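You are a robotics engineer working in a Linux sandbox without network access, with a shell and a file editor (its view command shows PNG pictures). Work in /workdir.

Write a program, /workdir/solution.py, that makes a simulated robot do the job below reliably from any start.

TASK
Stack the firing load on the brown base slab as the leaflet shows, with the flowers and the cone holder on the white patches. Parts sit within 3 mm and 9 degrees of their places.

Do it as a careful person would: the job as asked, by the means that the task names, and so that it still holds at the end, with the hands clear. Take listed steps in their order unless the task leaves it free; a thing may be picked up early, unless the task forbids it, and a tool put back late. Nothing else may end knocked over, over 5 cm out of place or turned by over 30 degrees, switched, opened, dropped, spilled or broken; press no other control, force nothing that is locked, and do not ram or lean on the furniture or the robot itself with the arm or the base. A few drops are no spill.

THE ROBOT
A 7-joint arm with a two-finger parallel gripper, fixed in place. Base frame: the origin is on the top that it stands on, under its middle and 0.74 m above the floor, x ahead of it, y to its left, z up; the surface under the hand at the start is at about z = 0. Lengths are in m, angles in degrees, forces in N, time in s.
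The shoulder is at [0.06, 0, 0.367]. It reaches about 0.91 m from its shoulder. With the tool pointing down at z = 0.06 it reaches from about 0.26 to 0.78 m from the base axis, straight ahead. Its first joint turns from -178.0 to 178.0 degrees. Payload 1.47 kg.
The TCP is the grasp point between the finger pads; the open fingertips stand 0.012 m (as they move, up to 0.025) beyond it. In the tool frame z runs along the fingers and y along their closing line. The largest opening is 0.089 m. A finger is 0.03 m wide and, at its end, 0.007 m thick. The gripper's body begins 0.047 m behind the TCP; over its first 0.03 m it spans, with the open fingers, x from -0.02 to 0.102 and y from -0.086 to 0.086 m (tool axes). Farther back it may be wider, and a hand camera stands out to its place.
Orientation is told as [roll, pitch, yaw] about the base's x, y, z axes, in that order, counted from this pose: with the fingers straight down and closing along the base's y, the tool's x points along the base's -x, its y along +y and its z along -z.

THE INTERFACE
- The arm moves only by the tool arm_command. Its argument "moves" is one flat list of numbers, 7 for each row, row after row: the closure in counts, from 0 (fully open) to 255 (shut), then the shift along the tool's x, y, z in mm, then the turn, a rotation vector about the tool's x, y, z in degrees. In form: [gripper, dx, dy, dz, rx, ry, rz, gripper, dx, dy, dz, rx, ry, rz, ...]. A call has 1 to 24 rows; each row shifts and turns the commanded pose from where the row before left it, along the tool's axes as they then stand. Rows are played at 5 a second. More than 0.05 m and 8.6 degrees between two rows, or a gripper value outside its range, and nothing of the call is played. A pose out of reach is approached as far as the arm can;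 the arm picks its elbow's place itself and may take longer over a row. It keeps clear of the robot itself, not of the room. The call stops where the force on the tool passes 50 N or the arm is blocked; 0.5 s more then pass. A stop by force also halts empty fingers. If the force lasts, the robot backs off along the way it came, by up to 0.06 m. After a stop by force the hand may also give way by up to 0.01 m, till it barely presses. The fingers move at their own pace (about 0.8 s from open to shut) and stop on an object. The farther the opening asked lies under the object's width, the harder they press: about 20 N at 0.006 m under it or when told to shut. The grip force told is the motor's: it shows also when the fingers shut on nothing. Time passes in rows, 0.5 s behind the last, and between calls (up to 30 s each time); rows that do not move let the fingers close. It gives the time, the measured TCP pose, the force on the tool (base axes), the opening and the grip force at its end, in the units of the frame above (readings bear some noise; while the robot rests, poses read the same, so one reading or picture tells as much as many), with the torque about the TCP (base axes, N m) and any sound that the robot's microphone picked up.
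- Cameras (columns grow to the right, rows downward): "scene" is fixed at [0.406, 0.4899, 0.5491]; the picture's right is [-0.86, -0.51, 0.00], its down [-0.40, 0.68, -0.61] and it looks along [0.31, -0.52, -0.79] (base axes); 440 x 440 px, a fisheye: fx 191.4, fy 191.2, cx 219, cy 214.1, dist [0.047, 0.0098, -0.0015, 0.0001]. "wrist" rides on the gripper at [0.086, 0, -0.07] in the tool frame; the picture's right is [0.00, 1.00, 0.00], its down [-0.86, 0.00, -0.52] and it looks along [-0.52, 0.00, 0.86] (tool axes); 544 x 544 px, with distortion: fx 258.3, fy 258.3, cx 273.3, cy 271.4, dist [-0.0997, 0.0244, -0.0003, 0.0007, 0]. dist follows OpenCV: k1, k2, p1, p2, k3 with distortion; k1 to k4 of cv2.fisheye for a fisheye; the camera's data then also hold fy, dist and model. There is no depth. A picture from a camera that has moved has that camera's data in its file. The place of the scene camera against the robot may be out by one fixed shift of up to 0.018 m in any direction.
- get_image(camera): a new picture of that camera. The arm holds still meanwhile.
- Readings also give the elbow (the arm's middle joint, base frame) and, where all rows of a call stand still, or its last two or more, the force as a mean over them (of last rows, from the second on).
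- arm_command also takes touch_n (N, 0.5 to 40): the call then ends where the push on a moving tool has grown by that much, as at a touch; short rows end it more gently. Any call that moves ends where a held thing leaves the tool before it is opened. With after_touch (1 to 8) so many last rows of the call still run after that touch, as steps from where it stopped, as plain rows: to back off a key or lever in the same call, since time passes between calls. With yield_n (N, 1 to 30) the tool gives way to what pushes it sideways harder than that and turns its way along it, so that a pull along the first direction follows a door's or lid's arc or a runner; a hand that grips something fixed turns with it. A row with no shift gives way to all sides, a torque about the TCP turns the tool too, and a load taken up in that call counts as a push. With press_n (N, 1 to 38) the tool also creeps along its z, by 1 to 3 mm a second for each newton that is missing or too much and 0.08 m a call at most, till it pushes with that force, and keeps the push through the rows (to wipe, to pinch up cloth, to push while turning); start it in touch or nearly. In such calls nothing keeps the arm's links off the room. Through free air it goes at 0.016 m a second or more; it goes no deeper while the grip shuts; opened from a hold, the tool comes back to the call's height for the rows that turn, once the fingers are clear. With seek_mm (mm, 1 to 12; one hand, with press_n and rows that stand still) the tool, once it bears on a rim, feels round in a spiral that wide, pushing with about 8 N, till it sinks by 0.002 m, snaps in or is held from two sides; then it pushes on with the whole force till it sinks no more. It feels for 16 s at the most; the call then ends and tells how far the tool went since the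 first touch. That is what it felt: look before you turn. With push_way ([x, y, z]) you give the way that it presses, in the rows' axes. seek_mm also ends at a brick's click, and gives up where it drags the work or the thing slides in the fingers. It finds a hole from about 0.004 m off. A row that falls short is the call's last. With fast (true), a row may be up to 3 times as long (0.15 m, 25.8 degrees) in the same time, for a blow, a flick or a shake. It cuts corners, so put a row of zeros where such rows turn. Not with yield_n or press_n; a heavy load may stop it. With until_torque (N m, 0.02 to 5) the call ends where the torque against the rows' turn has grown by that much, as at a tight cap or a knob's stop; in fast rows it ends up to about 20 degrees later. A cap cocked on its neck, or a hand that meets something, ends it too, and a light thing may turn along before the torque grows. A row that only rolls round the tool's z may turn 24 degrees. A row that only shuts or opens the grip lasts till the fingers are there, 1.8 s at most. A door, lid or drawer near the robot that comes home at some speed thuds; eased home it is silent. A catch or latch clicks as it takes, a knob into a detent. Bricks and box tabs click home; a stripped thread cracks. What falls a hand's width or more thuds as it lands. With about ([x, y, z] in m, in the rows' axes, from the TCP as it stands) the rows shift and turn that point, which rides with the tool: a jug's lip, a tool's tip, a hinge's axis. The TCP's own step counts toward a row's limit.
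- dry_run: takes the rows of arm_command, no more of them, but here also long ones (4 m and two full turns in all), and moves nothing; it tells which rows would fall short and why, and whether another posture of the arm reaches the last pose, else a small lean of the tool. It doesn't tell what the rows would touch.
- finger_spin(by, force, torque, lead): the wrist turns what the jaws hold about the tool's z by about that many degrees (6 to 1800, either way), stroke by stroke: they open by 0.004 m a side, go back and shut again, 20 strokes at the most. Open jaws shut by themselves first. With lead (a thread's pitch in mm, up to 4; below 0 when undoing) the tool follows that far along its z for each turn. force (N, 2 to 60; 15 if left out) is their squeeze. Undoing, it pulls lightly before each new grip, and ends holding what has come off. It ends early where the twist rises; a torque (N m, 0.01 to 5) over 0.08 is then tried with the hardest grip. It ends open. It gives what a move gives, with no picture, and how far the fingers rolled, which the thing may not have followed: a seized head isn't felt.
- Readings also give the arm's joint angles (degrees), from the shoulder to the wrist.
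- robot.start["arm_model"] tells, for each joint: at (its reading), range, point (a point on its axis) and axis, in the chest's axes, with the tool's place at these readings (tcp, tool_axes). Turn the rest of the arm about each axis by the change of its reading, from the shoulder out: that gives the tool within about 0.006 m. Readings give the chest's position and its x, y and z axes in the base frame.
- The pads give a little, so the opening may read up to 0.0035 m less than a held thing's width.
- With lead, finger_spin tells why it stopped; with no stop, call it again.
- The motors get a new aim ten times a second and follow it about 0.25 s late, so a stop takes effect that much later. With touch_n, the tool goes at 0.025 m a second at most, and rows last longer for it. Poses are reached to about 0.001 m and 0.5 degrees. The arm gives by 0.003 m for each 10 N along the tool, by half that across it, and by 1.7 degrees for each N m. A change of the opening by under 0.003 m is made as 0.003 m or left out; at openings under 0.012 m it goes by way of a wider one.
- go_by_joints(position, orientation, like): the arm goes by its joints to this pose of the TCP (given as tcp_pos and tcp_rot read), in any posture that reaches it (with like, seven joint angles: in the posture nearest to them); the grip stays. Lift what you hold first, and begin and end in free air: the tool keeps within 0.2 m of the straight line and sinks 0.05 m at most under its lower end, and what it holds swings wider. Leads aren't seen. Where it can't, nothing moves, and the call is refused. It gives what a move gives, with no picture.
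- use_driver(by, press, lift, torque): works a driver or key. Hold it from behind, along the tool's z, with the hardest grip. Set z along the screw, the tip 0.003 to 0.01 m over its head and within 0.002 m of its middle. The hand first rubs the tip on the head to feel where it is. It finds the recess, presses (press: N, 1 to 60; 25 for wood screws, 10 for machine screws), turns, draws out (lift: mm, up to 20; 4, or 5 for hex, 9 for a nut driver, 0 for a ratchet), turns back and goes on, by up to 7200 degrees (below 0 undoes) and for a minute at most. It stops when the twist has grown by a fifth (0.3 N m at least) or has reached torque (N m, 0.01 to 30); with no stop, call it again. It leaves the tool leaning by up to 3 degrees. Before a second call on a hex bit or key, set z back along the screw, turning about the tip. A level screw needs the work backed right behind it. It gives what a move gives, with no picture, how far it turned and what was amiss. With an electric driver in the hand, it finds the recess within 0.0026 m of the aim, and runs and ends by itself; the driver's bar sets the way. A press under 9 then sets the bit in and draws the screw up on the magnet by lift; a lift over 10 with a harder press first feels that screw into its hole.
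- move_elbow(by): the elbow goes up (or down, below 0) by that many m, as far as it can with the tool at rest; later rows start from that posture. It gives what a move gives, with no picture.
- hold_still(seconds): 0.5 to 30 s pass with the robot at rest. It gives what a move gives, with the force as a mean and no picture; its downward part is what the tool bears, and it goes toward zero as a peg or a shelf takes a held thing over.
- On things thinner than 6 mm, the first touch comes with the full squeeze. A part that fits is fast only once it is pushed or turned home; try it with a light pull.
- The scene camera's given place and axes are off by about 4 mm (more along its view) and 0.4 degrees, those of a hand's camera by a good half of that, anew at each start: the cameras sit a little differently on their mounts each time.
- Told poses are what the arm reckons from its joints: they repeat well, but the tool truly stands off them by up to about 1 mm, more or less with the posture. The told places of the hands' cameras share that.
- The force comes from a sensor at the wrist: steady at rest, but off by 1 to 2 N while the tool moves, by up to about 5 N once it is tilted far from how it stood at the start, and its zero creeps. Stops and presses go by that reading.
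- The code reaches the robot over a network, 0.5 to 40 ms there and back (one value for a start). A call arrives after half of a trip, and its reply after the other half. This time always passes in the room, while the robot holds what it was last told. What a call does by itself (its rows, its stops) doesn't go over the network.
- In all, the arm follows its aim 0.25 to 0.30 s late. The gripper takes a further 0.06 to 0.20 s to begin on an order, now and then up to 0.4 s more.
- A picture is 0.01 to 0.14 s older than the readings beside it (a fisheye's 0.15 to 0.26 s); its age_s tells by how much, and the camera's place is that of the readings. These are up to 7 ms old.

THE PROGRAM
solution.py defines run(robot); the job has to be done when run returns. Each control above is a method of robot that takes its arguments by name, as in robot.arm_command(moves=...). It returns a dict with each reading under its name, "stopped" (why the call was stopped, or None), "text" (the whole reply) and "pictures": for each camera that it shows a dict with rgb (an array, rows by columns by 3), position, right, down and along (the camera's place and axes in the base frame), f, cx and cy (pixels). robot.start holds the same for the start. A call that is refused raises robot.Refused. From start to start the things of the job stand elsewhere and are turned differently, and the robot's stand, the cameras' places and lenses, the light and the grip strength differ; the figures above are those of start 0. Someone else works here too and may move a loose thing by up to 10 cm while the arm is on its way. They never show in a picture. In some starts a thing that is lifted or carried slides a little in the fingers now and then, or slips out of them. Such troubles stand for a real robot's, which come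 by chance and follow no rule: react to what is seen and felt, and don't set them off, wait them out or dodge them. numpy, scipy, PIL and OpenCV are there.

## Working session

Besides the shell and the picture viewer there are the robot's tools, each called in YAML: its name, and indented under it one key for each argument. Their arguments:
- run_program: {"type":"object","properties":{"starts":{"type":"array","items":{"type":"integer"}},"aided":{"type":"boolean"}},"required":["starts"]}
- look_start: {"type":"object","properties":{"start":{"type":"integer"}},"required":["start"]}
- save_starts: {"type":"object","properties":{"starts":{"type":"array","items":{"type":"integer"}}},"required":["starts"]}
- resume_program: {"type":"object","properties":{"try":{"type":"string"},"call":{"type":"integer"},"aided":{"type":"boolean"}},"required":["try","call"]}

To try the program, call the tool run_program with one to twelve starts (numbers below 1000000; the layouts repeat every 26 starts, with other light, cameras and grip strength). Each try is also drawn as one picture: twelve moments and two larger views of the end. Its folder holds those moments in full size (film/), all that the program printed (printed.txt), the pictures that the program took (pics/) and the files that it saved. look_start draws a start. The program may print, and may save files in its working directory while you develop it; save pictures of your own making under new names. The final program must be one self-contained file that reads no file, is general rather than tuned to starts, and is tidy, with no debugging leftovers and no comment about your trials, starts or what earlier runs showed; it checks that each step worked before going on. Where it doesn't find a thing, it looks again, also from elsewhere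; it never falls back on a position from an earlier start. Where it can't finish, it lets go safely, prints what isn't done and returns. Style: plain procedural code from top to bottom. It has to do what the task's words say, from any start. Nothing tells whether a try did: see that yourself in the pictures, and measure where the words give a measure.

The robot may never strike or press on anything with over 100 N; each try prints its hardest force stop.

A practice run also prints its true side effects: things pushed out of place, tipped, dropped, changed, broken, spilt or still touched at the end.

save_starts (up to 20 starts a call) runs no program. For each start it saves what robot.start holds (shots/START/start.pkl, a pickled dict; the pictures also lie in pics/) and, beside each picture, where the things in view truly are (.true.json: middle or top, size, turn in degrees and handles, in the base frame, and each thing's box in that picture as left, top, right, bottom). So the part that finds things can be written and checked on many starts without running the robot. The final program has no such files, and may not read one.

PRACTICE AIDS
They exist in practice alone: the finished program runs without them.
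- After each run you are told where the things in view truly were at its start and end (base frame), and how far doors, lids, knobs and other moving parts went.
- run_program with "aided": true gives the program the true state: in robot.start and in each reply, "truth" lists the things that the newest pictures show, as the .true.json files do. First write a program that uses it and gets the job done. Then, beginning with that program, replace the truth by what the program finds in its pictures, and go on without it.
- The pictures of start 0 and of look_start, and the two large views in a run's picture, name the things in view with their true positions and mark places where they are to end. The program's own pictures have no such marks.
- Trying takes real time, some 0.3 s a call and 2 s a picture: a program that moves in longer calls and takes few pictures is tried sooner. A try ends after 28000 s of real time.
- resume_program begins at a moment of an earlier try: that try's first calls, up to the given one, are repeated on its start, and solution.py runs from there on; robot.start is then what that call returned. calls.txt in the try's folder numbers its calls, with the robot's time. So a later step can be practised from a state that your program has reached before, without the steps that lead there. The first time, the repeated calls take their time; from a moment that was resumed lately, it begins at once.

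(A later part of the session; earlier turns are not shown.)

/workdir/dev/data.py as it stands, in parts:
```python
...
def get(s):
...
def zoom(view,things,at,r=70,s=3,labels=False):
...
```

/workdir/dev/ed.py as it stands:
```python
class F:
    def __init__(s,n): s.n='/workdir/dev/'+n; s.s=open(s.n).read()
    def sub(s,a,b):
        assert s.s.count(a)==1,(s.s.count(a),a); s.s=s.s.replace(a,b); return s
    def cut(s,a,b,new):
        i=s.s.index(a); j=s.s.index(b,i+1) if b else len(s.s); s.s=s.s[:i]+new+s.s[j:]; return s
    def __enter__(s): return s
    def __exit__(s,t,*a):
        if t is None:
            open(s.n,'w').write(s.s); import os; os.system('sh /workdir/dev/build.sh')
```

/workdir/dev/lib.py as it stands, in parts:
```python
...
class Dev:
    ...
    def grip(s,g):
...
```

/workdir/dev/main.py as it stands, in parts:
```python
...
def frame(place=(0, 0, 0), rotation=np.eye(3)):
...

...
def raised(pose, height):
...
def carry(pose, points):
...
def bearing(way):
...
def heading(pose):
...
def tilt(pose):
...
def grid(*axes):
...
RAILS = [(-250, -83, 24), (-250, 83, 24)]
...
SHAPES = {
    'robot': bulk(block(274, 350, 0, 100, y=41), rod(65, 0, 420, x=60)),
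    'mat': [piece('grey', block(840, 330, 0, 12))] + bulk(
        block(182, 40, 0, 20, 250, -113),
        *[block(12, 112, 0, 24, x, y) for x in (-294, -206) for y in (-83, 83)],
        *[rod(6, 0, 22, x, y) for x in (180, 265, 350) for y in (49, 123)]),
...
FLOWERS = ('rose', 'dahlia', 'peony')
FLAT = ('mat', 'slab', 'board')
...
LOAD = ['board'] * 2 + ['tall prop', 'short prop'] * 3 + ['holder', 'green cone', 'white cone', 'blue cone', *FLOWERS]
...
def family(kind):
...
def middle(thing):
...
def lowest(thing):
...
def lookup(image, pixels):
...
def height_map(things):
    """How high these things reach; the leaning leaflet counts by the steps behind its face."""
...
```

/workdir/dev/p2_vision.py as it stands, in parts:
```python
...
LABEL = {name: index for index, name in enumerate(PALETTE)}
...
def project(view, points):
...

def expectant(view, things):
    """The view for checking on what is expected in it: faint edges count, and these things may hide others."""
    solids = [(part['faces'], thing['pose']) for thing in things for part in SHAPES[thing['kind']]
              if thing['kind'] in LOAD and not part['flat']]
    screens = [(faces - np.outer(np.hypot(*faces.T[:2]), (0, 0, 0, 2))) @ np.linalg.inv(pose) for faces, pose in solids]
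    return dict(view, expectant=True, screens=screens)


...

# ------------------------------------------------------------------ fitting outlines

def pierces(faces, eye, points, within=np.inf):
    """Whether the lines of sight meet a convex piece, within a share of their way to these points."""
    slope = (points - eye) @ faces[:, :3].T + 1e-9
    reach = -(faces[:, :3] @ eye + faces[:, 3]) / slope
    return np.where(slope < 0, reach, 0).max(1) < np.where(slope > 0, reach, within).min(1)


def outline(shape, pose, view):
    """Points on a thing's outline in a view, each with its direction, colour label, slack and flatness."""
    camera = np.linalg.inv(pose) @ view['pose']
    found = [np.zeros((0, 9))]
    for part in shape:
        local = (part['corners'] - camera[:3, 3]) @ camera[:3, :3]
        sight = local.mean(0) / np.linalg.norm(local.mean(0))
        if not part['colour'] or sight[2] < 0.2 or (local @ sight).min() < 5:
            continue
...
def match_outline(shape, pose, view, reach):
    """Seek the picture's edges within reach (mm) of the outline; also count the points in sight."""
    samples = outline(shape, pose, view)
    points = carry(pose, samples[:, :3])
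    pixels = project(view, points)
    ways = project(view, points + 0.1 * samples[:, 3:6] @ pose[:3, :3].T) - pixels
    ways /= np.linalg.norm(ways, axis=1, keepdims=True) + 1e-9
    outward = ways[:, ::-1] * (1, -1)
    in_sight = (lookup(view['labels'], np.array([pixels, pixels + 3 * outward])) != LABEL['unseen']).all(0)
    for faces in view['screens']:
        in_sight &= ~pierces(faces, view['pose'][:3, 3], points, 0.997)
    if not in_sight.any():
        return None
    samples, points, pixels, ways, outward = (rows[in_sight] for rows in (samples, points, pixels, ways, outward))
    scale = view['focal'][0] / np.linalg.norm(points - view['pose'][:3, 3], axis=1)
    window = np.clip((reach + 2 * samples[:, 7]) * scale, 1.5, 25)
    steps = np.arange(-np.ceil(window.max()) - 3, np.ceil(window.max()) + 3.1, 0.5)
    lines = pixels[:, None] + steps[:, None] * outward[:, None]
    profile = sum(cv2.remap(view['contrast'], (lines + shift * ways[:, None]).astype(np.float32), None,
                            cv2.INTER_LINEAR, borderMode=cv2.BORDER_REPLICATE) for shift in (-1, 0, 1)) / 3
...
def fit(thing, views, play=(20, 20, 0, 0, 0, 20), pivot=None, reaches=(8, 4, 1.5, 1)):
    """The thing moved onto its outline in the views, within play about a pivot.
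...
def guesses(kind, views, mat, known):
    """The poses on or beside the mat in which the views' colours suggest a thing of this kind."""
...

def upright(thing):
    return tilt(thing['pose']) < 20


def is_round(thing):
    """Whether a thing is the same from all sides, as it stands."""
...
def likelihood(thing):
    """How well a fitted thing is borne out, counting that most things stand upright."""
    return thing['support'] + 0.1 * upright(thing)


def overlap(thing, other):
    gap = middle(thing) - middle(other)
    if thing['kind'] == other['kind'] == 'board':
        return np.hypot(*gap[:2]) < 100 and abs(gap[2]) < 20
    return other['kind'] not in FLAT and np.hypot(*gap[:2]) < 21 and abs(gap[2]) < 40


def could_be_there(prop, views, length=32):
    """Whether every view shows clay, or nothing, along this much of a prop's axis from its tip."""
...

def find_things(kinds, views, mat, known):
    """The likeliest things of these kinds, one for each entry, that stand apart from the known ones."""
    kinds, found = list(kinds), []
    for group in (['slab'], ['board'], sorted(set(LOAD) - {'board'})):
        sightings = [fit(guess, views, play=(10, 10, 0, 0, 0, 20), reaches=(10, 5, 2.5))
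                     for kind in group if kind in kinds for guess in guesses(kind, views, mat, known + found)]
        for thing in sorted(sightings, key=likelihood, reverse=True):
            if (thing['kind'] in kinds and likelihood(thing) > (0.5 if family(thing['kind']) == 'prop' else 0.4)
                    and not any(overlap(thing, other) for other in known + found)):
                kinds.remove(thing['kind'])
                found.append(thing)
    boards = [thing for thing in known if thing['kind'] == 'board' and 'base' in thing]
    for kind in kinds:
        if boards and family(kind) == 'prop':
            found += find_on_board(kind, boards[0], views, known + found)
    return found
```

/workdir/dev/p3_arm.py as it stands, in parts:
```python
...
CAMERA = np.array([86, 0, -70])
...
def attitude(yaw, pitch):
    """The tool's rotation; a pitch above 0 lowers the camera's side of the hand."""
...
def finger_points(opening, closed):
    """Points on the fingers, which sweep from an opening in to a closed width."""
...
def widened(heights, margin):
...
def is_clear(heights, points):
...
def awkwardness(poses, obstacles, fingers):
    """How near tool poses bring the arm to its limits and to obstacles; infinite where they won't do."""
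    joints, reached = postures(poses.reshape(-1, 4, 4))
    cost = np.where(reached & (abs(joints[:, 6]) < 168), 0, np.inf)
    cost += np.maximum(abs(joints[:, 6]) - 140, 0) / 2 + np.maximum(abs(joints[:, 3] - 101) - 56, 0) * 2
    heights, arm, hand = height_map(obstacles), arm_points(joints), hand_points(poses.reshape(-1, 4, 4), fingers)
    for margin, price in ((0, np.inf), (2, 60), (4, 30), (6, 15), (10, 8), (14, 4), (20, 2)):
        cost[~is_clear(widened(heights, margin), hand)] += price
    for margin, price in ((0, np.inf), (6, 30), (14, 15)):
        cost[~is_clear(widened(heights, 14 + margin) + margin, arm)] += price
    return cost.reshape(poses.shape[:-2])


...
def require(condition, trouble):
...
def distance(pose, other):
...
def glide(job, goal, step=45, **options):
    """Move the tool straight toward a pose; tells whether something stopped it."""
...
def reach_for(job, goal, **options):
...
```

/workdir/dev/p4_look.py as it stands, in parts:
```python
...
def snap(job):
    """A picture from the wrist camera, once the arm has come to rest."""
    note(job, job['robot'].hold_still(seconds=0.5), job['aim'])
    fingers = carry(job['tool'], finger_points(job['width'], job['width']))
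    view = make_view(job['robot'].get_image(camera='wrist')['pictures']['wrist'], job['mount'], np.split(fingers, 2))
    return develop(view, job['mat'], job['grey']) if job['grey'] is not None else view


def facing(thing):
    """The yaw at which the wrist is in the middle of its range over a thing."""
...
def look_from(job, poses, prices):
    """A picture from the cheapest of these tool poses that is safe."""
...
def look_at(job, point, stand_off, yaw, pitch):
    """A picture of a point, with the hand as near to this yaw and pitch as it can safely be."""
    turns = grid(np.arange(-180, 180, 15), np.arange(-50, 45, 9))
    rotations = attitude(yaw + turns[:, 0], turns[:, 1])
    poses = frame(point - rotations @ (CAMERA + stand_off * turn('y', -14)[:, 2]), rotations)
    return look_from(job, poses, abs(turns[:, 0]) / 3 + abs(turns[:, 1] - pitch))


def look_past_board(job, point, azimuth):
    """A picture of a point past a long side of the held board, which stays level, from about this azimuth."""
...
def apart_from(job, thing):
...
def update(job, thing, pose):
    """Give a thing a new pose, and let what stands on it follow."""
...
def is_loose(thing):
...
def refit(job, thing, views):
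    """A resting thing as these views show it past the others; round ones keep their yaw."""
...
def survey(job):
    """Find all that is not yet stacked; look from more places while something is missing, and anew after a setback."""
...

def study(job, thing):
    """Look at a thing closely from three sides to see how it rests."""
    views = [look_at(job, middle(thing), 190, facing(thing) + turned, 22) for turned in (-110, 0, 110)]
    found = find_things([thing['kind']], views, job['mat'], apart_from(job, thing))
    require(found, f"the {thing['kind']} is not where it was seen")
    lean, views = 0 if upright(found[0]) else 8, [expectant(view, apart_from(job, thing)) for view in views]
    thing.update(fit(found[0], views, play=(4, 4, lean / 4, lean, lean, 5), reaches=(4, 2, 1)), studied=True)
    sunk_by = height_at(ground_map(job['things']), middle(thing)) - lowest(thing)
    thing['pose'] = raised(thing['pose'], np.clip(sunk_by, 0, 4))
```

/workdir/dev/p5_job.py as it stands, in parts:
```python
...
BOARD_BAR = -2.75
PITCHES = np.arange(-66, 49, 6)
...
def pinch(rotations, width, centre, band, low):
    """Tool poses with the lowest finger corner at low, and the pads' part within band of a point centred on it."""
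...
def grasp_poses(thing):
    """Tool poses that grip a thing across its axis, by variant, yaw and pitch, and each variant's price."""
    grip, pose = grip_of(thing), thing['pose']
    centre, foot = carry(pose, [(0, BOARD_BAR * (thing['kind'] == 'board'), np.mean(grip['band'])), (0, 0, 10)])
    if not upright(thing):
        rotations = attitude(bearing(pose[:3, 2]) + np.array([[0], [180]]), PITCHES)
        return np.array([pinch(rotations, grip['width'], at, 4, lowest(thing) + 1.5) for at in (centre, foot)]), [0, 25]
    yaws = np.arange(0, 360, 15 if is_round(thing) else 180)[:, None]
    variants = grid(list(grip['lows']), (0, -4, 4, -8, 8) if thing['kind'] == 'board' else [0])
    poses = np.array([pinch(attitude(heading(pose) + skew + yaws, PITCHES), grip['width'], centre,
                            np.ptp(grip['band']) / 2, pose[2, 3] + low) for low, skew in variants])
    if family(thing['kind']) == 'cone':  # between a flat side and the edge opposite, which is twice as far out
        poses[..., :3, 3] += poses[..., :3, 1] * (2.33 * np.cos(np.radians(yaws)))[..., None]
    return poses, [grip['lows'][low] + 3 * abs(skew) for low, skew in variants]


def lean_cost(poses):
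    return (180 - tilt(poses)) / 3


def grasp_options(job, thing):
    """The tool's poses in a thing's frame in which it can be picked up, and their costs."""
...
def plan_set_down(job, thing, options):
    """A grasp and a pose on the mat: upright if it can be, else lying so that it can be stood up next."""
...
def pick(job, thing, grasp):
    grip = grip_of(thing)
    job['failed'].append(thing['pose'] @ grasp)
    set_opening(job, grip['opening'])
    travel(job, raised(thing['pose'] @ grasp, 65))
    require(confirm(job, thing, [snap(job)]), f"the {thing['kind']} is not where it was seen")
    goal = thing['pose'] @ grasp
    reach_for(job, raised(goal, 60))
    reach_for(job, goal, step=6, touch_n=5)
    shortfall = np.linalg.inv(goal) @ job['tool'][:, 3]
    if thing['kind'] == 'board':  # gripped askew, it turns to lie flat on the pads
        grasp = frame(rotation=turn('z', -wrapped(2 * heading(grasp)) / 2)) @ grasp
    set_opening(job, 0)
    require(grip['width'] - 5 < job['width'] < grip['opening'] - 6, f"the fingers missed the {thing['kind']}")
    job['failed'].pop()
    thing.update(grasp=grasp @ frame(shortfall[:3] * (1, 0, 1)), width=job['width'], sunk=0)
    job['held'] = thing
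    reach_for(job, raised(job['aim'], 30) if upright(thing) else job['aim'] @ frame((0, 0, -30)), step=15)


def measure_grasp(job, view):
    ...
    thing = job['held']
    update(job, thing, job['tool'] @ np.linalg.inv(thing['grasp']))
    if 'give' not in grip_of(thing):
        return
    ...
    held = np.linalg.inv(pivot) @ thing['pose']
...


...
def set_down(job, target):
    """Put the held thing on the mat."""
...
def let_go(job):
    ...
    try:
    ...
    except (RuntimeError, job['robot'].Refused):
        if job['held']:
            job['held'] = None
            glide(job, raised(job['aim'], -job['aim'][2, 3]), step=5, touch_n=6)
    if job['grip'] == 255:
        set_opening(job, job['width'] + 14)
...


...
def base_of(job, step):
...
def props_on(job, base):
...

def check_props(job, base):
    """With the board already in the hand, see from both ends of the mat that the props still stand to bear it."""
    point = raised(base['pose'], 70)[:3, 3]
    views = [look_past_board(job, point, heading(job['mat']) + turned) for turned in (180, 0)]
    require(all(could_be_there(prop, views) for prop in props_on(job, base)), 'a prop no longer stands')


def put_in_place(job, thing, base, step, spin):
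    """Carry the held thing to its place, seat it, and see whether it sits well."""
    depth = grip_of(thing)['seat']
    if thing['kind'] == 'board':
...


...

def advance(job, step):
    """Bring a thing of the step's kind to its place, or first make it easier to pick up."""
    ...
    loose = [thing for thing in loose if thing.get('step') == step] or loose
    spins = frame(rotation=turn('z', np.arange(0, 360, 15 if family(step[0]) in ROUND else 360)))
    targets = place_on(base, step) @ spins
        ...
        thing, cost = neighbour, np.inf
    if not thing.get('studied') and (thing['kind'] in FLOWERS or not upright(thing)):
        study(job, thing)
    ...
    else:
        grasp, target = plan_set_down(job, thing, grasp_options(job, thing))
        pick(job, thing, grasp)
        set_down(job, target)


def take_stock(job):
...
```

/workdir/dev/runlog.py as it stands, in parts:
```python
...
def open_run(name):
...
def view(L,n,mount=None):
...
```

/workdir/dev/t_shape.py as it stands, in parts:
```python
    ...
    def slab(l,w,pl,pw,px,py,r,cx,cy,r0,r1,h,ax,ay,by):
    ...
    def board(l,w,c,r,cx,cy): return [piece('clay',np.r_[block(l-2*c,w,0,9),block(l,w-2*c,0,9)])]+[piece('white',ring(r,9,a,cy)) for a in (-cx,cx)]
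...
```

```bash
cd /workdir/dev; python score.py 032; cat > t_hold.py <<'EOF'
from runlog import *
for d in sorted(glob.glob('/workdir/runs/'+sys.argv[1]+'*')):
    L=open_run(d.split('/')[-1]); slab=[t for t in L['things'] if t['kind']=='slab'][0]['pose']; out=[]
    S=[t for n in L['truth'] for t in L['truth'][n] or [] if 'slab' in t['name']][-1]; ts=m.frame((*np.array(S['centre'][:2])*1000,12),slab[:3,:3])
    for tag,t,ns in L['fits']:
        if t['kind']=='holder' and tag=='refit' and t['pose'][2,3]>25 and t['pose'][2,3]<35:
            tr=[x for x in L['truth'][ns[-1]] or [] if 'holder' in x['name']]
            e=(np.linalg.inv(slab)@t['pose'])[:2,3]-(0,-42)
            g=m.carry(np.linalg.inv(ts),[np.array(tr[0]['centre'])*1000])[0,:2]-(0,-42) if tr else (99,99)
            out.append(f"p{ns[-1]}{'C' if len(ns)>1 else ''} {e[0]:.1f},{e[1]:.1f}({g[0]:.0f},{g[1]:.0f})s{t['support']*10:.0f}")
    print(d[-7:],' '.join(out[:14]))
EOF
python t_hold.py 032
```

```text
032_start26 ro 0.6 ho 1.3 gr 1.2 wh 1.4 bl 2.0 ta 1.1 ta 0.9 ta 0.6 bo 1.4 da 0.4 pe 1.0 sh 1.1 sh 1.0 sh 0.4 bo 1.0
032_start27 ro 0.8 ho 0.7 gr 1.1 wh 1.8 bl 1.7 ta 0.4 ta 0.6 ta 0.6 bo 1.0 da 0.4 pe 1.7 sh 1.4 sh 0.6 sh 1.2 bo 1.0
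032_start28 ro 0.5 ho 0.0 gr 1.1 wh 0.9 bl 0.8 ta 1.1 ta 0.6 ta 0.7 bo 1.4 da 1.6 pe 1.4 sh 1.1 sh 0.6 sh 0.7 bo 1.0
032_start29 ro 1.6 ho 0.8 gr 1.0 wh 0.7 bl 1.0 ta 0.7 ta 0.4 ta 0.9 bo ?? da ?? pe ?? sh ?? sh ?? sh ?? bo ??
032_start30 ro 1.1 ho 1.0 gr 0.7 wh 0.3 bl 0.8 ta 1.0 ta 1.1 ta 0.4 bo 1.4 da 0.3 pe 1.6 sh 1.0 sh 0.6 sh 1.0 bo 1.4z-14
032_start31 ro 1.0 ho 1.2 gr 1.3 wh 0.2 bl 0.2 ta 0.6 ta 0.5 ta 0.5 bo 1.4 da 0.7 pe 0.6 sh 1.2 sh ?? sh ?? bo 1.0z-12
032_start32 ro 1.1 ho 1.6 gr 1.4 wh 1.7 bl 1.1 ta 0.7 ta 0.2 ta 0.4 bo 1.0 da 0.6 pe 0.9 sh 1.0 sh 0.2 sh 0.4 bo 0.0
032_start33 ro 1.7 ho 1.4 gr 1.0 wh 0.7 bl 0.1 ta 1.3 ta 1.0 ta 0.9 bo 2.0 da 1.6 pe 2.1 sh 1.3 sh 0.9 sh 0.9 bo 1.0
032_start34 ro 1.1 ho 1.3 gr 1.0 wh 0.9 bl 1.5 ta 0.1 ta 0.2 ta 1.2 bo 1.0 da 1.5 pe 1.4 sh 1.5 sh 1.2 sh 1.2 bo 1.4
032_start35 ro 1.0 ho 1.0 gr 1.0 wh 0.2 bl 0.2 ta 1.0 ta 0.0 ta 1.0 bo 1.4 da 1.4 pe 2.2 sh 1.4 sh 1.4 sh 1.0 bo 1.4
032_start36 ro 1.1 ho 0.4 gr 1.0 wh 0.7 bl 0.1 ta 0.8 ta 1.1 ta 0.6 bo 1.0 da 1.6 pe 2.0 sh 0.8 sh 1.1 sh 0.6 bo 1.0
032_start49 ro 0.5 ho 1.8 gr 1.3 wh 0.4 bl 1.2 ta 1.1 ta 0.6 ta 0.8 bo 1.4 da 1.4 pe 2.3 sh 0.4 sh 1.1 sh 1.5 bo 1.0
start26 p24 1.1,-0.4(1,0)s9 p26 0.7,-0.5(1,0)s10 p27 1.7,0.4(2,0)s9 p29 2.0,0.5(2,0)s9 p30 2.6,0.9(3,1)s8 p32 2.4,0.5(3,1)s9 p33 2.7,0.4(3,1)s10 p35C 2.9,0.5(3,1)s9 p36 2.8,0.4(3,1)s10 p38 1.3,-0.5(1,-1)s10 p40C 1.1,-0.6(1,-1)s10 p51C 1.0,-0.5(1,-1)s10
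start27 p24 0.4,0.9(0,1)s8 p28 -0.1,0.5(0,1)s9 p29 1.2,-1.0(2,-0)s10 p31 2.2,-0.3(2,-0)s8 p32 1.3,-0.2(1,-1)s10 p34 1.2,-0.8(1,-1)s9 p35 1.1,-1.3(1,-1)s10 p37C 1.3,-1.4(1,-1)s10 p38 1.7,-0.9(1,-1)s10 p40 0.5,0.7(1,0)s10 p42C 0.4,0.6(1,0)s8 p53C 0.3,0.8(1,0)s9
start28 p24 -0.4,-0.9(-0,-0)s9 p26 -0.2,-0.7(-0,-0)s9 p27 -2.0,-1.2(-2,-0)s8 p29 -1.7,-1.2(-2,-0)s8 p30 -1.8,-1.2(-2,-0)s10 p32 -2.3,-1.3(-2,-0)s9 p33 -1.8,-0.9(-2,-0)s10 p35C -2.1,-1.0(-2,-0)s9 p36 -1.8,-0.9(-2,-0)s10 p38 -0.3,-5.2(-1,-5)s3 p40C -0.5,-5.3(-1,-5)s5 p43 -0.2,-5.3(-1,-5)s10 p45 -1.2,-3.9(-1,-3)s4 p47C -1.3,-4.0(-1,-3)s5
start29 p39 -0.5,-1.1(-0,-0)s9 p41 -0.7,-0.9(-0,-0)s9 p42 -0.0,-0.6(1,0)s9 p44 0.6,-0.7(1,0)s7 p45 0.4,-0.8(-0,-0)s9 p47 0.3,-0.7(-0,-0)s8 p48 0.9,-0.2(1,0)s10 p50C 0.4,-0.0(1,0)s8 p61C 0.3,-0.1(1,0)s8 p64C 0.3,-0.0(1,0)s8 p78C 0.4,0.1(1,0)s9 p81C 0.5,0.1(1,0)s8 p95C 0.3,0.1(1,0)s9 p98C 0.5,-0.1(1,0)s9
start30 p24 -0.8,-0.2(-1,-1)s10 p26 -0.9,-0.4(-1,-1)s10 p27 -0.6,0.1(0,-0)s10 p29 -0.3,0.1(0,-0)s9 p30 0.1,0.1(0,-0)s10 p32 -0.1,-0.0(0,-0)s10 p33 0.5,-0.4(0,-1)s10 p35C 0.0,-0.6(0,-1)s10 p46C 0.0,-0.7(0,-1)s10
start31 p24 -0.5,0.2(-1,-0)s9 p26 -0.4,0.2(-1,-0)s9 p27 -0.6,0.2(-1,-0)s9 p29 -0.1,-0.0(-1,-0)s9 p30 -0.6,-0.5(-1,-0)s10 p32 -0.5,-0.4(-1,-0)s9 p33 0.2,-0.2(0,-1)s10 p35C -0.3,-0.7(0,-1)s10 p46C -0.4,-0.8(0,-1)s10
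start32 p24 -0.2,-0.5(0,-1)s9 p28 -0.0,-0.6(0,-1)s10 p29 -0.4,0.1(0,-1)s10 p31 0.3,-0.0(0,-1)s9 p32 -0.8,-0.4(-1,-1)s10 p34 -1.0,-0.8(-1,-1)s9 p35 -0.2,-0.5(-0,-2)s10 p37C -0.5,-0.6(-0,-2)s10 p48C -0.4,-0.4(-0,-2)s10
start33 p24 -1.3,-0.4(-1,-1)s10 p26C -0.7,-1.0(-1,-1)s10 p28 -1.0,-0.8(-1,-1)s10 p29 -0.6,-0.2(-1,-1)s10 p31 -0.6,-0.5(-1,-1)s8 p32 -0.9,-0.7(-2,-2)s10 p36 -1.1,-0.5(-2,-2)s10 p37 -1.0,-1.3(-2,-2)s10 p39C -1.1,-1.7(-2,-2)s9 p40 -0.9,-1.5(-2,-2)s10 p42 -0.1,-0.2(-1,-1)s10 p44C -0.1,-0.9(-1,-1)s10 p53C 0.0,-0.8(-1,-1)s10 p64C -0.1,-0.7(-1,-1)s9
start34 p24 -1.1,-1.2(-1,-1)s9 p26C -0.5,-1.7(-1,-1)s9 p29 -0.6,-1.4(-1,-1)s9 p31 -0.9,-1.1(-1,-1)s9 p33 -0.9,-1.2(-1,-1)s9 p34 -1.0,-1.4(-1,-2)s10 p36 -1.0,-1.6(-1,-2)s9 p37 -1.3,-1.9(-1,-2)s10 p41 -1.3,-2.2(-1,-2)s10 p42 -1.4,-2.1(-2,-2)s10 p44C -1.5,-2.3(-2,-2)s9 p45 -1.4,-2.0(-2,-2)s10 p47 -0.6,-4.7(-1,-5)s3 p49C -0.5,-5.2(-1,-5)s5
start35 p24 0.6,-0.3(-0,0)s10 p26 0.5,0.2(-0,0)s9 p27 -0.9,-0.7(-1,-1)s10 p31 -0.5,-0.7(-1,-1)s10 p32 -0.6,-0.9(-0,-1)s10 p36 -0.1,-0.9(-0,-1)s9 p37 -0.6,-0.7(-1,-1)s10 p39C -1.0,-1.3(-1,-1)s10 p40 -0.9,-0.7(-1,-1)s10 p42 -0.5,-0.5(-0,-1)s10 p44C -0.6,-1.0(-0,-1)s9 p55C -0.6,-0.9(-0,-1)s10
start36 p24 1.8,-0.4(1,-0)s9 p26C 1.7,-0.3(1,-0)s9 p29 1.4,-0.1(1,-0)s9 p31 0.0,-0.2(0,-0)s9 p33 -0.1,-0.6(0,-0)s9 p34 0.2,-0.0(0,-0)s10 p36 0.2,0.1(0,-0)s8 p37 -0.7,-0.5(-1,-1)s9 p39 -0.6,-0.7(-1,-1)s9 p40 -0.1,-0.4(0,-0)s10 p42C -0.6,-0.5(0,-0)s9 p53C -0.6,-0.5(0,-0)s8
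start49 p24 -0.8,0.1(-0,0)s9 p26 -1.0,0.0(-0,0)s9 p27 -1.6,0.5(-1,1)s8 p29 -0.6,0.1(-1,1)s7 p30 -0.9,-0.0(-0,0)s10 p32 -1.3,-0.1(-0,0)s8 p33 -1.0,0.2(-2,0)s10 p35C -1.3,0.2(-2,0)s9 p46C -1.3,0.2(-2,0)s9
```

```bash
cd /workdir/runs; awk '/p35 /,/p52 /' 032_start28/trace.txt | cut -c1-150 | head -50; echo; awk '/p44 /,/p56 /' 032_start34/trace.txt | grep -E "PICK|gap|off|w2|STOP|AGAIN"| cut -c1-150 | head -12;  awk '/p35 /,/p39 /' 032_start26/trace.txt | grep -E "PICK|gap|off|w2|STOP|AGAIN" | cut -c1-150 | head -5
```

```text
[170 p35 239s]   slab s0.90 [-0.3 -0.2]
[170 p35 239s]   holder s0.93 [0.6 0.1]
[170 p35 239s]   rose s0.83 [-0.  0.]
[170 p35 239s]   white s0.96 [ 0.2 -0.5]
[170 p35 239s]   green s0.86 [-0.4  0.2]
[170 p35 239s]   blue s0.85 [-0.3 -0.2]
[170 p35 239s] PICK holder [656 -44  37] y-218 p0 
[176 p36 247s]   holder s1.00 [-0.3  0.1]
[180 p36 253s]  w25.9
[183 p37 255s]  hand s0.13 [0. 0. 0.] 
[183 p37 255s]   slab s0.89 [0.2 0.1]
[185 p37 259s]  gap 0.1 [ 0.3 -0.1] 
[190 p38 264s]   slab s0.93 [-0.   0.1]
[190 p38 264s]   holder s0.34 [3.2 3.6]
[190 p38 264s] CHECK
[197 p40 273s]   slab s0.78 [-0.2 -0. ]
[197 p40 273s]   holder s0.46 [3.6 3.5]
[197 p40 273s]   rose s0.83 [ 0. -0.]
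[197 p40 273s]   white s0.93 [-0.1 -0.1]
[197 p40 273s]   green s0.90 [-0.  -0.4]
[197 p40 273s]   blue s0.87 [0.1 0.1]
[197 p40 273s]  AGAIN
[197 p40 273s] CHECK
[203 p42 283s]   slab s0.85 [ 0.  -0.2]
[203 p42 283s]   rose s0.81 [0.1 0. ]
[203 p42 283s] PICK holder [657 -39  37] y-218 p0 
[208 p43 290s]   holder s1.00 [-0.2  0.2]
[212 p43 297s]  w25.9
[215 p44 299s]  hand s0.13 [0. 0. 0.] 
[215 p44 299s]   slab s0.92 [0.5 0. ]
[217 p44 303s]  gap 0.0 [ 0.5 -0.4] 
[221 p45 306s]   slab s0.91 [-0.3  0. ]
[221 p45 306s]   holder s0.35 [3.1 2.2]
[221 p45 306s] CHECK
[228 p47 315s]   slab s0.78 [-0.2  0. ]
[228 p47 315s]   holder s0.48 [3.4 2.1]
[228 p47 315s]   rose s0.85 [-0.1 -0. ]
[228 p47 315s]   white s0.94 [-0.3 -0.1]
[228 p47 315s]   blue s0.87 [-0.  -0.1]
[228 p47 315s]   green s0.92 [-0.1 -0.2]
[228 p47 315s]  AGAIN
[228 p47 315s] CHECK
[234 p49 325s]   slab s0.82 [0.  0.1]
[234 p49 325s]   rose s0.78 [ 0.1 -0. ]
[234 p49 325s] PICK holder [657 -41  37] y-218 p-0 
[239 p50 332s]   holder s1.00 [-0.   0.3]
[243 p50 338s]  w26.2
[246 p51 340s]  hand s0.10 [0. 0. 0.] 
[246 p51 340s]   slab s0.85 [0.3 0.1]
[248 p51 343s]  gap 1.4 [-0.5  0.3] 

[221 p44 322s] PICK holder [482 430  37] y-180 p0 
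[230 p45 335s]  w26.0
[235 p46 341s]  gap 0.4 [0.8 0.7] 
[246 p49 353s]  AGAIN
[252 p51 364s] PICK holder [481 433  37] y-180 p0 
[261 p52 377s]  w26.0
[266 p53 382s]  gap 0.0 [0.3 0.7] 
[270 p54 386s]  off [-0.5 -1. ]
[171 p35 241s] PICK holder [536 -48  37] y-223 p0 
[180 p36 254s]  w26.0
[185 p37 260s]  gap 0.2 [-0.   0.4] 
[189 p38 263s]  off [ 0.5 -0.1]
[196 p40 272s] PICK tall [ 481 -116   56] y-217 p-0 
```

```bash
cd /workdir/dev; python - <<'EOF'
from runlog import *
ims=[]
for name,ns in (('032_start28',(36,37,38,44,45)),('032_start34',(45,46,47,53,54)),('032_start26',(36,37,38,24,23))):
    L=open_run(name); row=[]
    for n in ns:
        v=view(L,n); im=v['rgb'][150:450,124:424,::-1]; row.append(cv2.resize((255*(im/255)**0.7).astype(np.uint8),(390,390),interpolation=cv2.INTER_CUBIC))
        for t in L['truth'][n] or []:
            if 'holder' in t['name']:
                c=m.carry(np.linalg.inv(v['tool']),[np.array(t['centre'])*1000])[0]; print(name,n,c.round(1),t.get('tilt'),t['yaw'],round(m.heading(v['tool']),1))
    ims.append(np.hstack(row))
cv2.imwrite('/tmp/o.png',np.vstack(ims))
EOF
```

```text
032_start28 36 [ 1.3  0.5 84.4] 0 142.0 -218.4
032_start28 37 [ 0.8  0.1 20. ] 0 142.0 -218.4
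032_start28 38 [ 2.5 -5.1 68.5] 0 142.0 -218.4
032_start28 44 [ 2.2 -0.  20. ] 0 142.0 -218.3
032_start28 45 [ 2.  -3.9 69. ] 0 142.0 -218.3
032_start34 45 [ 1.6  0.8 84.5] 0 -180.0 -179.6
032_start34 46 [ 0.8  0.1 19.6] 0 180.0 -180.2
032_start34 47 [ 1.1 -4.5 68.7] 0 180.0 -180.2
032_start34 53 [ 0.7 -0.1 19.4] 0 180.0 -180.3
032_start34 54 [ 1.  -0.1 69.1] 0 -180.0 -179.8
032_start26 36 [ 0.9 -0.5 84.5] 0 -43.0 -222.7
032_start26 37 [ 0.8 -0.  20.3] 0 -43.0 -222.7
032_start26 38 [ 1.  -0.5 69.5] 0 -43.0 -222.7
032_start26 24 [ 1.2 -1.5 67.7] 0 -42.0 -222.6
032_start26 23 [ 1.5 -0.2 18.3] 0 -42.0 -222.6
```

View /tmp/o.png

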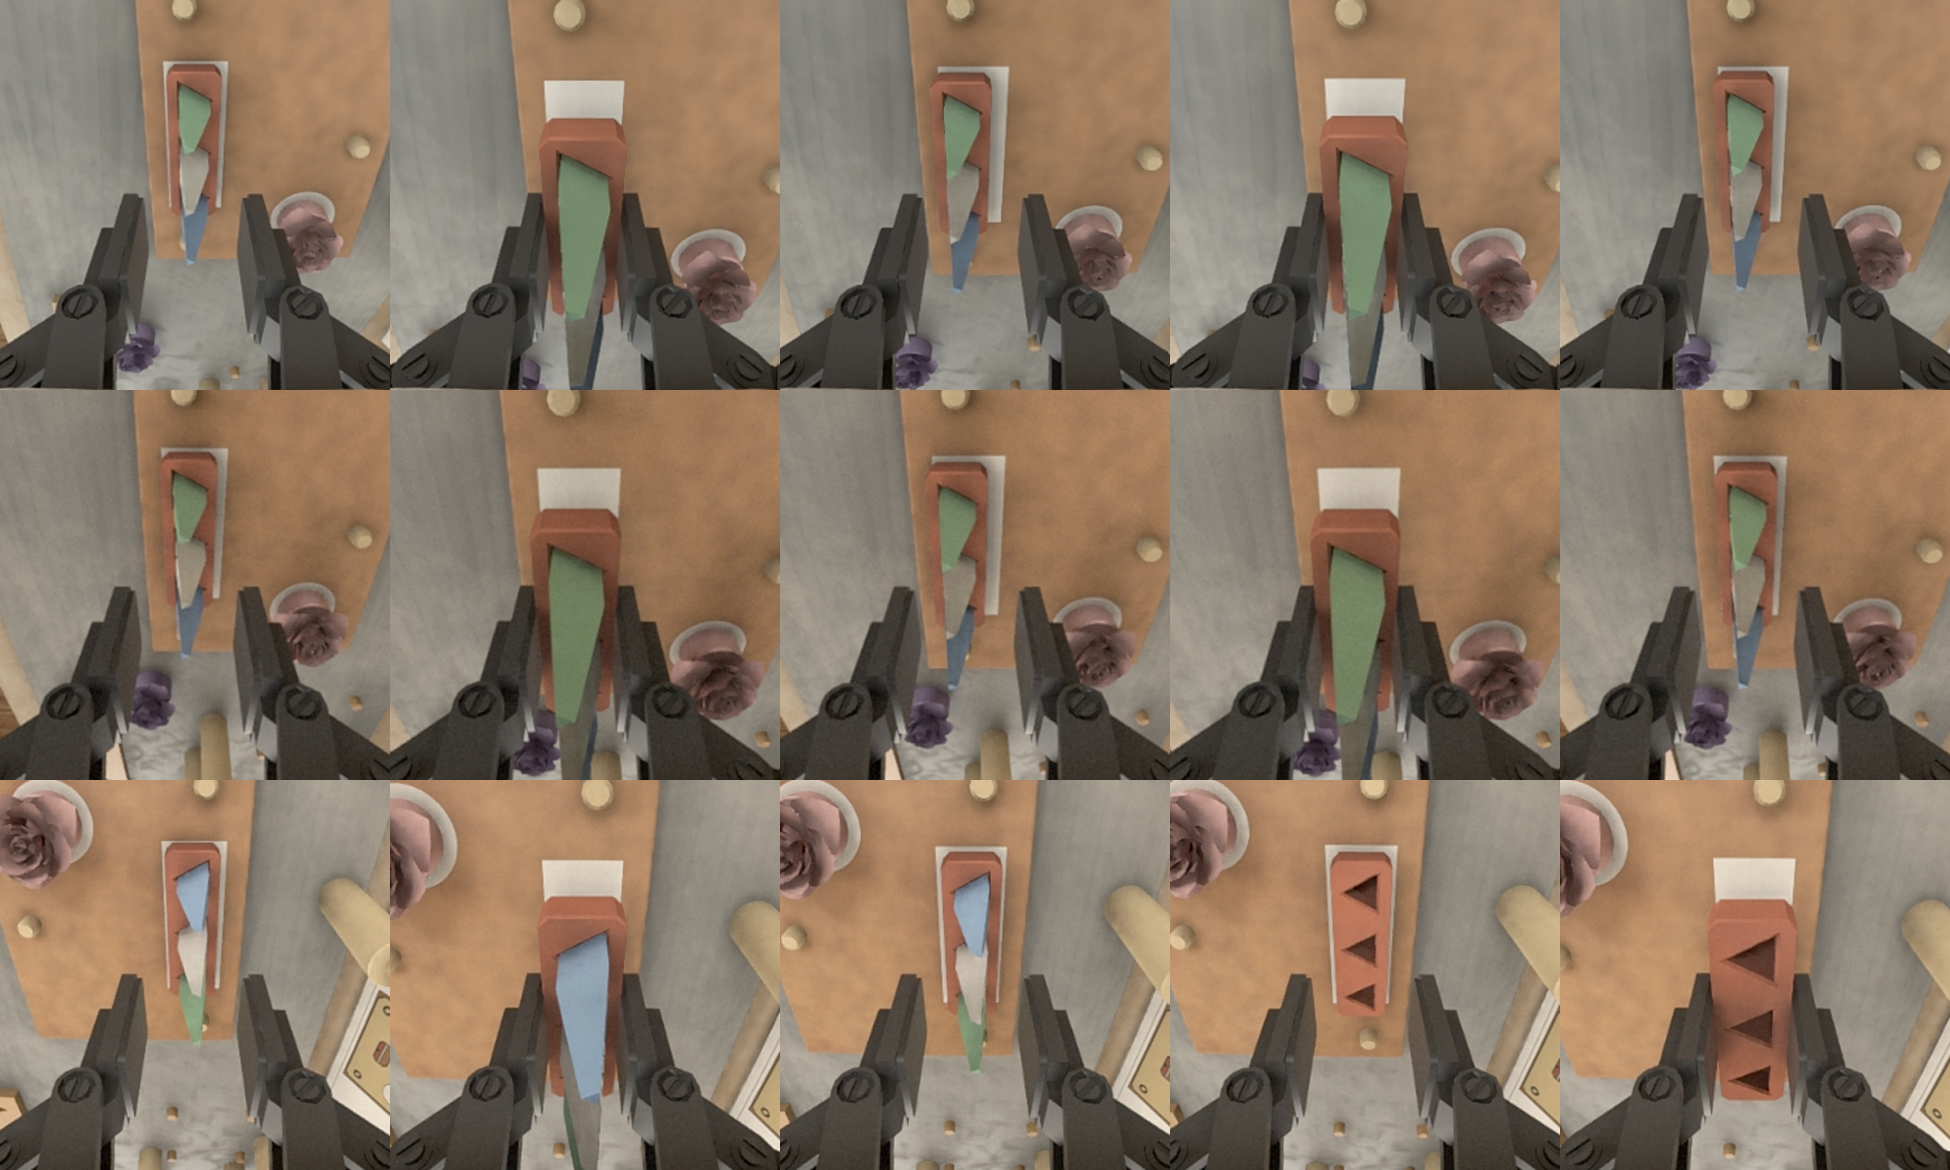

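```bash
cd /workdir/dev; cat > /tmp/e.py <<'EOF'
import sys; sys.path.insert(0,'/workdir/dev')
from ed import F
with F('p2_vision.py') as f:
    f.cut('def expectant(view, things):','# ------------------------------------------------------------------ fitting outlines','''def screened(view, things):
    """The view in which these things may hide others."""
    solids = [(part['faces'], thing['pose']) for thing in things for part in SHAPES[thing['kind']]
              if thing['kind'] in LOAD and not part['flat']]
    return dict(view, screens=[(faces - np.outer(np.hypot(*faces.T[:2]), (0, 0, 0, 2))) @ np.linalg.inv(pose)
                               for faces, pose in solids])


def expectant(view, things):
    """The view for checking on what is expected in it past these things: faint edges count."""
    return dict(screened(view, things), expectant=True)


def pierces(faces, eye, points, within=np.inf):
    """Whether the lines of sight meet a convex piece, within a share of their way to these points."""
    slope = (points - eye) @ faces[:, :3].T + 1e-9
    reach = -(faces[:, :3] @ eye + faces[:, 3]) / slope
    return np.where(slope < 0, reach, 0).max(-1) < np.where(slope > 0, reach, within).min(-1)


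def labels_at(view, points):
    labels = lookup(view['labels'], project(view, points))
    for faces in view['screens']:
        labels[pierces(faces, view['pose'][:3, 3], points, 0.997)] = LABEL['unseen']
    return labels


def votes(views, points, label):
    """The share of the views that show these points in a colour."""
    labels = np.array([labels_at(view, points) for view in views])
    return (labels == label).sum(0) / np.maximum((labels != LABEL['unseen']).sum(0), min(2, len(views)))


''')
    f.cut('''def pierces(faces, eye, points, within=np.inf):
    """Whether the lines of sight meet a convex piece, within a share of their way to these points."""
    slope = (points - eye) @ faces[:, :3].T + 1e-9
    reach = -(faces[:, :3] @ eye + faces[:, 3]) / slope
    return np.where(slope < 0, reach, 0).max(1)''','def outline(shape, pose, view):','')
    f.sub("""    in_sight = (lookup(view['labels'], np.array([pixels, pixels + 3 * outward])) != LABEL['unseen']).all(0)
    for faces in view['screens']:
        in_sight &= ~pierces(faces, view['pose'][:3, 3], points, 0.997)
""","""    in_sight = (np.array([labels_at(view, points), lookup(view['labels'], pixels + 3 * outward)]) != LABEL['unseen']).all(0)
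""")
    f.sub("""def upright(thing):
    return tilt(thing['pose']) < 20
""","""def upright(thing):
    return tilt(thing['pose']) < (60 if thing['kind'] == 'board' else 20)
""")
    f.sub("""    \"\"\"How well a fitted thing is borne out, counting that most things stand upright.\"\"\"
    return thing['support'] + 0.1 * upright(thing)
""","""    \"\"\"How well a fitted thing is borne out, counting that most things stand level and upright.\"\"\"
    return thing['support'] + (0.1 if tilt(thing['pose']) < 0.01 else 0)
""")
    f.sub("    return other['kind'] not in FLAT and np.hypot","    return not {thing['kind'], other['kind']} & set(FLAT) and np.hypot")
    f.cut('def find_things(kinds, views, mat, known):','        for thing in sorted(sightings','''def sightings_of(kind, views, mat, known):
    """Fitted guesses at things of a kind; a board may have come down at any height and slope."""
    sightings = [fit(guess, views, play=(10, 10, 0, 0, 0, 20), reaches=(10, 5, 2.5))
                 for guess in guesses(kind, views, mat, known)]
    if kind == 'board':
        fallen = [fit(guess, views, play=(15, 15, 15, 10, 10, 20), reaches=(15, 10, 5, 2.5))
                  for level in range(15, 190, 30) for guess in guesses(kind, views, raised(mat, level), [])]
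        sightings += [board for board in fallen if board['support'] > 0.5]
    return sightings


def find_things(kinds, views, mat, known):
    """The likeliest things of these kinds, one for each entry, that stand apart from the known ones."""
    kinds, found = list(kinds), []
    boards = [thing for thing in known if thing['kind'] == 'board' and 'base' in thing]
    views = [screened(view, boards) for view in views]
    for group in (['slab'], ['board'], sorted(set(LOAD) - {'board'})):
        sightings = [thing for kind in group if kind in kinds for thing in sightings_of(kind, views, mat, known + found)]
''')
    f.sub("""    boards = [thing for thing in known if thing['kind'] == 'board' and 'base' in thing]
    for kind in kinds:""","""    for kind in kinds:""")
with F('p3_arm.py') as f:
    f.sub("""    cost += np.maximum(abs(joints[:, 6]) - 140, 0) / 2 + np.maximum(abs(joints[:, 3] - 101) - 56, 0) * 2
""","""    cost += np.maximum(abs(joints[:, [1, 3, 6]] - (50, 101, 0)) - (70, 56, 140), 0) @ (2, 2, 0.5)
""")
with F('p4_look.py') as f:
    f.sub("""    fingers = carry(job['tool'], finger_points(job['width'], job['width']))
""","""    if job['held']:
        update(job, job['held'], job['tool'] @ np.linalg.inv(job['held']['grasp']))
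    fingers = carry(job['tool'], finger_points(job['width'], job['width']))
""")
    f.sub('''with the hand as near to this yaw and pitch as it can safely be."""''','''with the hand as near to this yaw and pitch as it can safely be and still see it."""''')
    f.sub("""    return look_from(job, poses, abs(turns[:, 0]) / 3 + abs(turns[:, 1] - pitch))
""","""    sights = point + (carry(poses, [CAMERA]) - point) * np.linspace(0.1, 1, 40)[:, None]
    screens = widened(height_map([thing for thing in job['things'] if thing['kind'] in ('board', 'leaflet')]), 16)
    return look_from(job, poses, abs(turns[:, 0]) / 3 + abs(turns[:, 1] - pitch) + 40 * ~is_clear(screens, sights))
""")
    f.cut('def study(job, thing):','    sunk_by','''def study(job, thing):
    """Look at a thing closely from three sides to see how it rests."""
    stand_off, pitch = (260, 5) if thing['kind'] == 'board' else (190, 22)
    views = [look_at(job, middle(thing), stand_off, facing(thing) + turned, pitch) for turned in (-110, 0, 110)]
    found = find_things([thing['kind']], views, job['mat'], apart_from(job, thing))
    require(found, f"the {thing['kind']} is not where it was seen")
    lean, views = 8 * (tilt(found[0]['pose']) > 0.01), [expectant(view, apart_from(job, thing)) for view in views]
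    thing.update(fit(found[0], views, play=(4, 4, lean / 4, lean, lean, 5), reaches=(4, 2, 1)), studied=True)
''')
with F('p5_job.py') as f:
    f.cut("    centre, foot = carry(pose, [(0, BOARD_BAR","def lean_cost",'''    centre = np.array([0, BOARD_BAR * (thing['kind'] == 'board'), np.mean(grip['band'])])
    if not upright(thing):
        rotations = attitude(bearing(pose[:3, 2]) + np.array([[0], [180]]), PITCHES)
        return np.array([pinch(rotations, grip['width'], at, 4, lowest(thing) + 1.5)
                         for at in carry(pose, [centre, (0, 0, 10)])]), [0, 25]
    yaws = np.arange(0, 360, 15 if is_round(thing) else 180)[:, None]
    variants = grid(list(grip['lows']), (0, -4, 4, -8, 8) if thing['kind'] == 'board' else [0])
    poses = np.array([pinch(attitude(skew + yaws, PITCHES), grip['width'], centre, np.ptp(grip['band']) / 2, low)
                      for low, skew in variants])
    if family(thing['kind']) == 'cone':  # between a flat side and the edge opposite, which is twice as far out
        poses[..., :3, 3] += poses[..., :3, 1] * (2.33 * np.cos(np.radians(yaws)))[..., None]
    return pose @ poses, [grip['lows'][low] + 3 * abs(skew) for low, skew in variants]


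''')
    f.sub("""    reach_for(job, goal, step=6, touch_n=5)
    shortfall""","""    if glide(job, goal, step=6, touch_n=5):
        glide(job, raised(job['aim'], 1.5))
    require(distance(job['tool'], goal) < 7, f"the fingers did not get round the {thing['kind']}")
    shortfall""")
    f.sub("""    update(job, thing, job['tool'] @ np.linalg.inv(thing['grasp']))
    if 'give' not in""","""    if 'give' not in""")
    f.cut('def check_props(job, base):','def put_in_place','''def check_props(job, base):
    """With the board already in the hand, see that the props still stand to bear it; in doubt, from two sides."""
    point, props = raised(base['pose'], 70)[:3, 3], props_on(job, base)
    views = [look_past_board(job, point, heading(job['mat']) + 180)]
    if any(refit(job, prop, views)['support'] < 0.38 for prop in props):
        views.append(look_past_board(job, point, heading(job['mat'])))
        require(all(could_be_there(prop, views) for prop in props), 'a prop no longer stands')


''')
    f.cut('def advance(job, step):','    spins = frame','''def is_astray(job, thing):
    """Whether a thing is a loose board that does not lie on its rails."""
    offsets = abs(carry(np.linalg.inv(job['mat']), [thing['pose'][:3, 3]]) - RAILS)
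    return thing['kind'] == 'board' and is_loose(thing) and not (offsets < (25, 25, 4)).all(1).any()


def put_aside(job, thing):
    grasp, target = plan_set_down(job, thing, grasp_options(job, thing))
    pick(job, thing, grasp)
    set_down(job, target)


def advance(job, step):
    """Bring a thing of the step's kind to its place, or first make it easier to pick up."""
    strays = [thing for thing in job['things'] if is_astray(job, thing)]
    if strays and step[0] != 'board':  # it may cover something
        study(job, strays[0])
        put_aside(job, strays[0])
        return survey(job)
    base = base_of(job, step)
    loose = [thing for thing in job['things'] if thing['kind'] == step[0] and is_loose(thing)]
    require(loose, f'no {step[0]} is to be seen')
    loose = strays[:1] or [thing for thing in loose if thing.get('step') == step] or loose
''')
    f.sub("(thing['kind'] in FLOWERS or not upright(thing)):","(thing['kind'] in FLOWERS or not upright(thing) or is_astray(job, thing)):")
    f.sub("""    else:
        grasp, target = plan_set_down(job, thing, grasp_options(job, thing))
        pick(job, thing, grasp)
        set_down(job, target)
""","""    else:
        put_aside(job, thing)
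""")
EOF
python /tmp/e.py && python -c "import main" && cat > t_stray2.py <<'EOF'
from runlog import *
import time
for name,ns in (('032_start29',range(65,77)),('032_start30',range(92,104)),('032_start30',range(148,160)),('032_start35',range(4,10)),('032_start33',range(4,10))):
    L=open_run(name); V=[view(L,n) for n in ns]; mat=L['mat']
    known=[t for t in L['things'] if t['kind'] in('robot','mat','leaflet')]; wanted=['slab']+m.LOAD
    if ns[0]>4:
        job=L['states'][min(c for c in L['states'] if c>{65:370,92:530,148:805}[ns[0]])]
        known=[t for t in job['things'] if not m.is_loose(t)]
        for t in known:
            if t['kind'] in wanted: wanted.remove(t['kind'])
    t0=time.time(); F=m.find_things(wanted,V,mat,known); print(name,len(wanted),len(F),f'{time.time()-t0:.0f}s')
    for t in F:
        if t['kind']=='board' or ns[0]>4: print('   ',t['kind'],f"{t['support']:.2f}",m.middle(t).round(),round(m.heading(t['pose'])),round(m.tilt(t['pose']),1),m.is_astray(dict(mat=mat),t))
EOF
python t_stray2.py
```

```text
032_start29 7 6 12s
    board 0.92 [ 783. -270.   36.] -204 0.2 True
    dahlia 0.92 [475. 180.  28.] -209 0.0 False
    short prop 0.89 [369. 149.  47.] -228 0.0 False
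    short prop 0.88 [ 564. -209.   47.] -219 0.0 False
    short prop 0.88 [431. 126.  47.] -221 0.0 False
    peony 0.89 [258. 219.  21.] -148 70.0 False
032_start30 5 4 295s
    board 0.98 [ 592. -281.   23.] -256 9.0 True
    peony 0.88 [ 426. -288.  127.] -265 0.0 False
    short prop 0.94 [ 383. -203.   25.] -24 90.0 False
    short prop 0.62 [ 507. -511.   25.] -176 90.0 False
032_start30 2 1 240s
    board 0.98 [ 592. -281.   23.] -256 9.2 True
032_start35 16 16 13s
    board 0.99 [ 533. -670.   28.] -270 0.0 False
    board 0.98 [ 368. -670.   28.] -270 0.0 False
032_start33 16 16 13s
    board 0.97 [ 860. -167.   28.] -225 0.0 False
    board 0.97 [ 744. -285.   28.] -225 0.0 False
```

```bash
cd /workdir/dev; python -c "import main; print('ok', hasattr(main,'is_astray'), hasattr(main,'sightings_of'))"; python - <<'EOF'
from runlog import *
L=open_run('032_start30'); ims=[]; at=(306,-304,26)
for n in range(92,104):
    v=view(L,n); p=m.project(v,np.array(at,float))
    for t in L['truth'][n] or []:
        if 'short' in t['name'] and abs(t['centre'][0]-.306)<.01 and len(ims)==0: print({k:t[k] for k in t if k!='box'})
    if (p>10).all() and p[0]<534 and p[1]<440: ims.append(np.vstack([zoom(v,[],at,55,2),zoom(v,[],at,55,2,True)]))
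print(len(ims), m.carry(np.linalg.inv(L['mat']),[at]))
cv2.imwrite('/tmp/o.png',np.hstack(ims[:7]))
EOF
```

```text
ok True True
{'name': 'short kiln prop', 'centre': [0.306, -0.304, 0.026], 'size': [0.025, 0.025, 0.07], 'yaw': 33.0, 'tilt': 73, 'foot_top_z': [0.0, 0.052]}
9 [[ 38.97 161.83  26.  ]]
```

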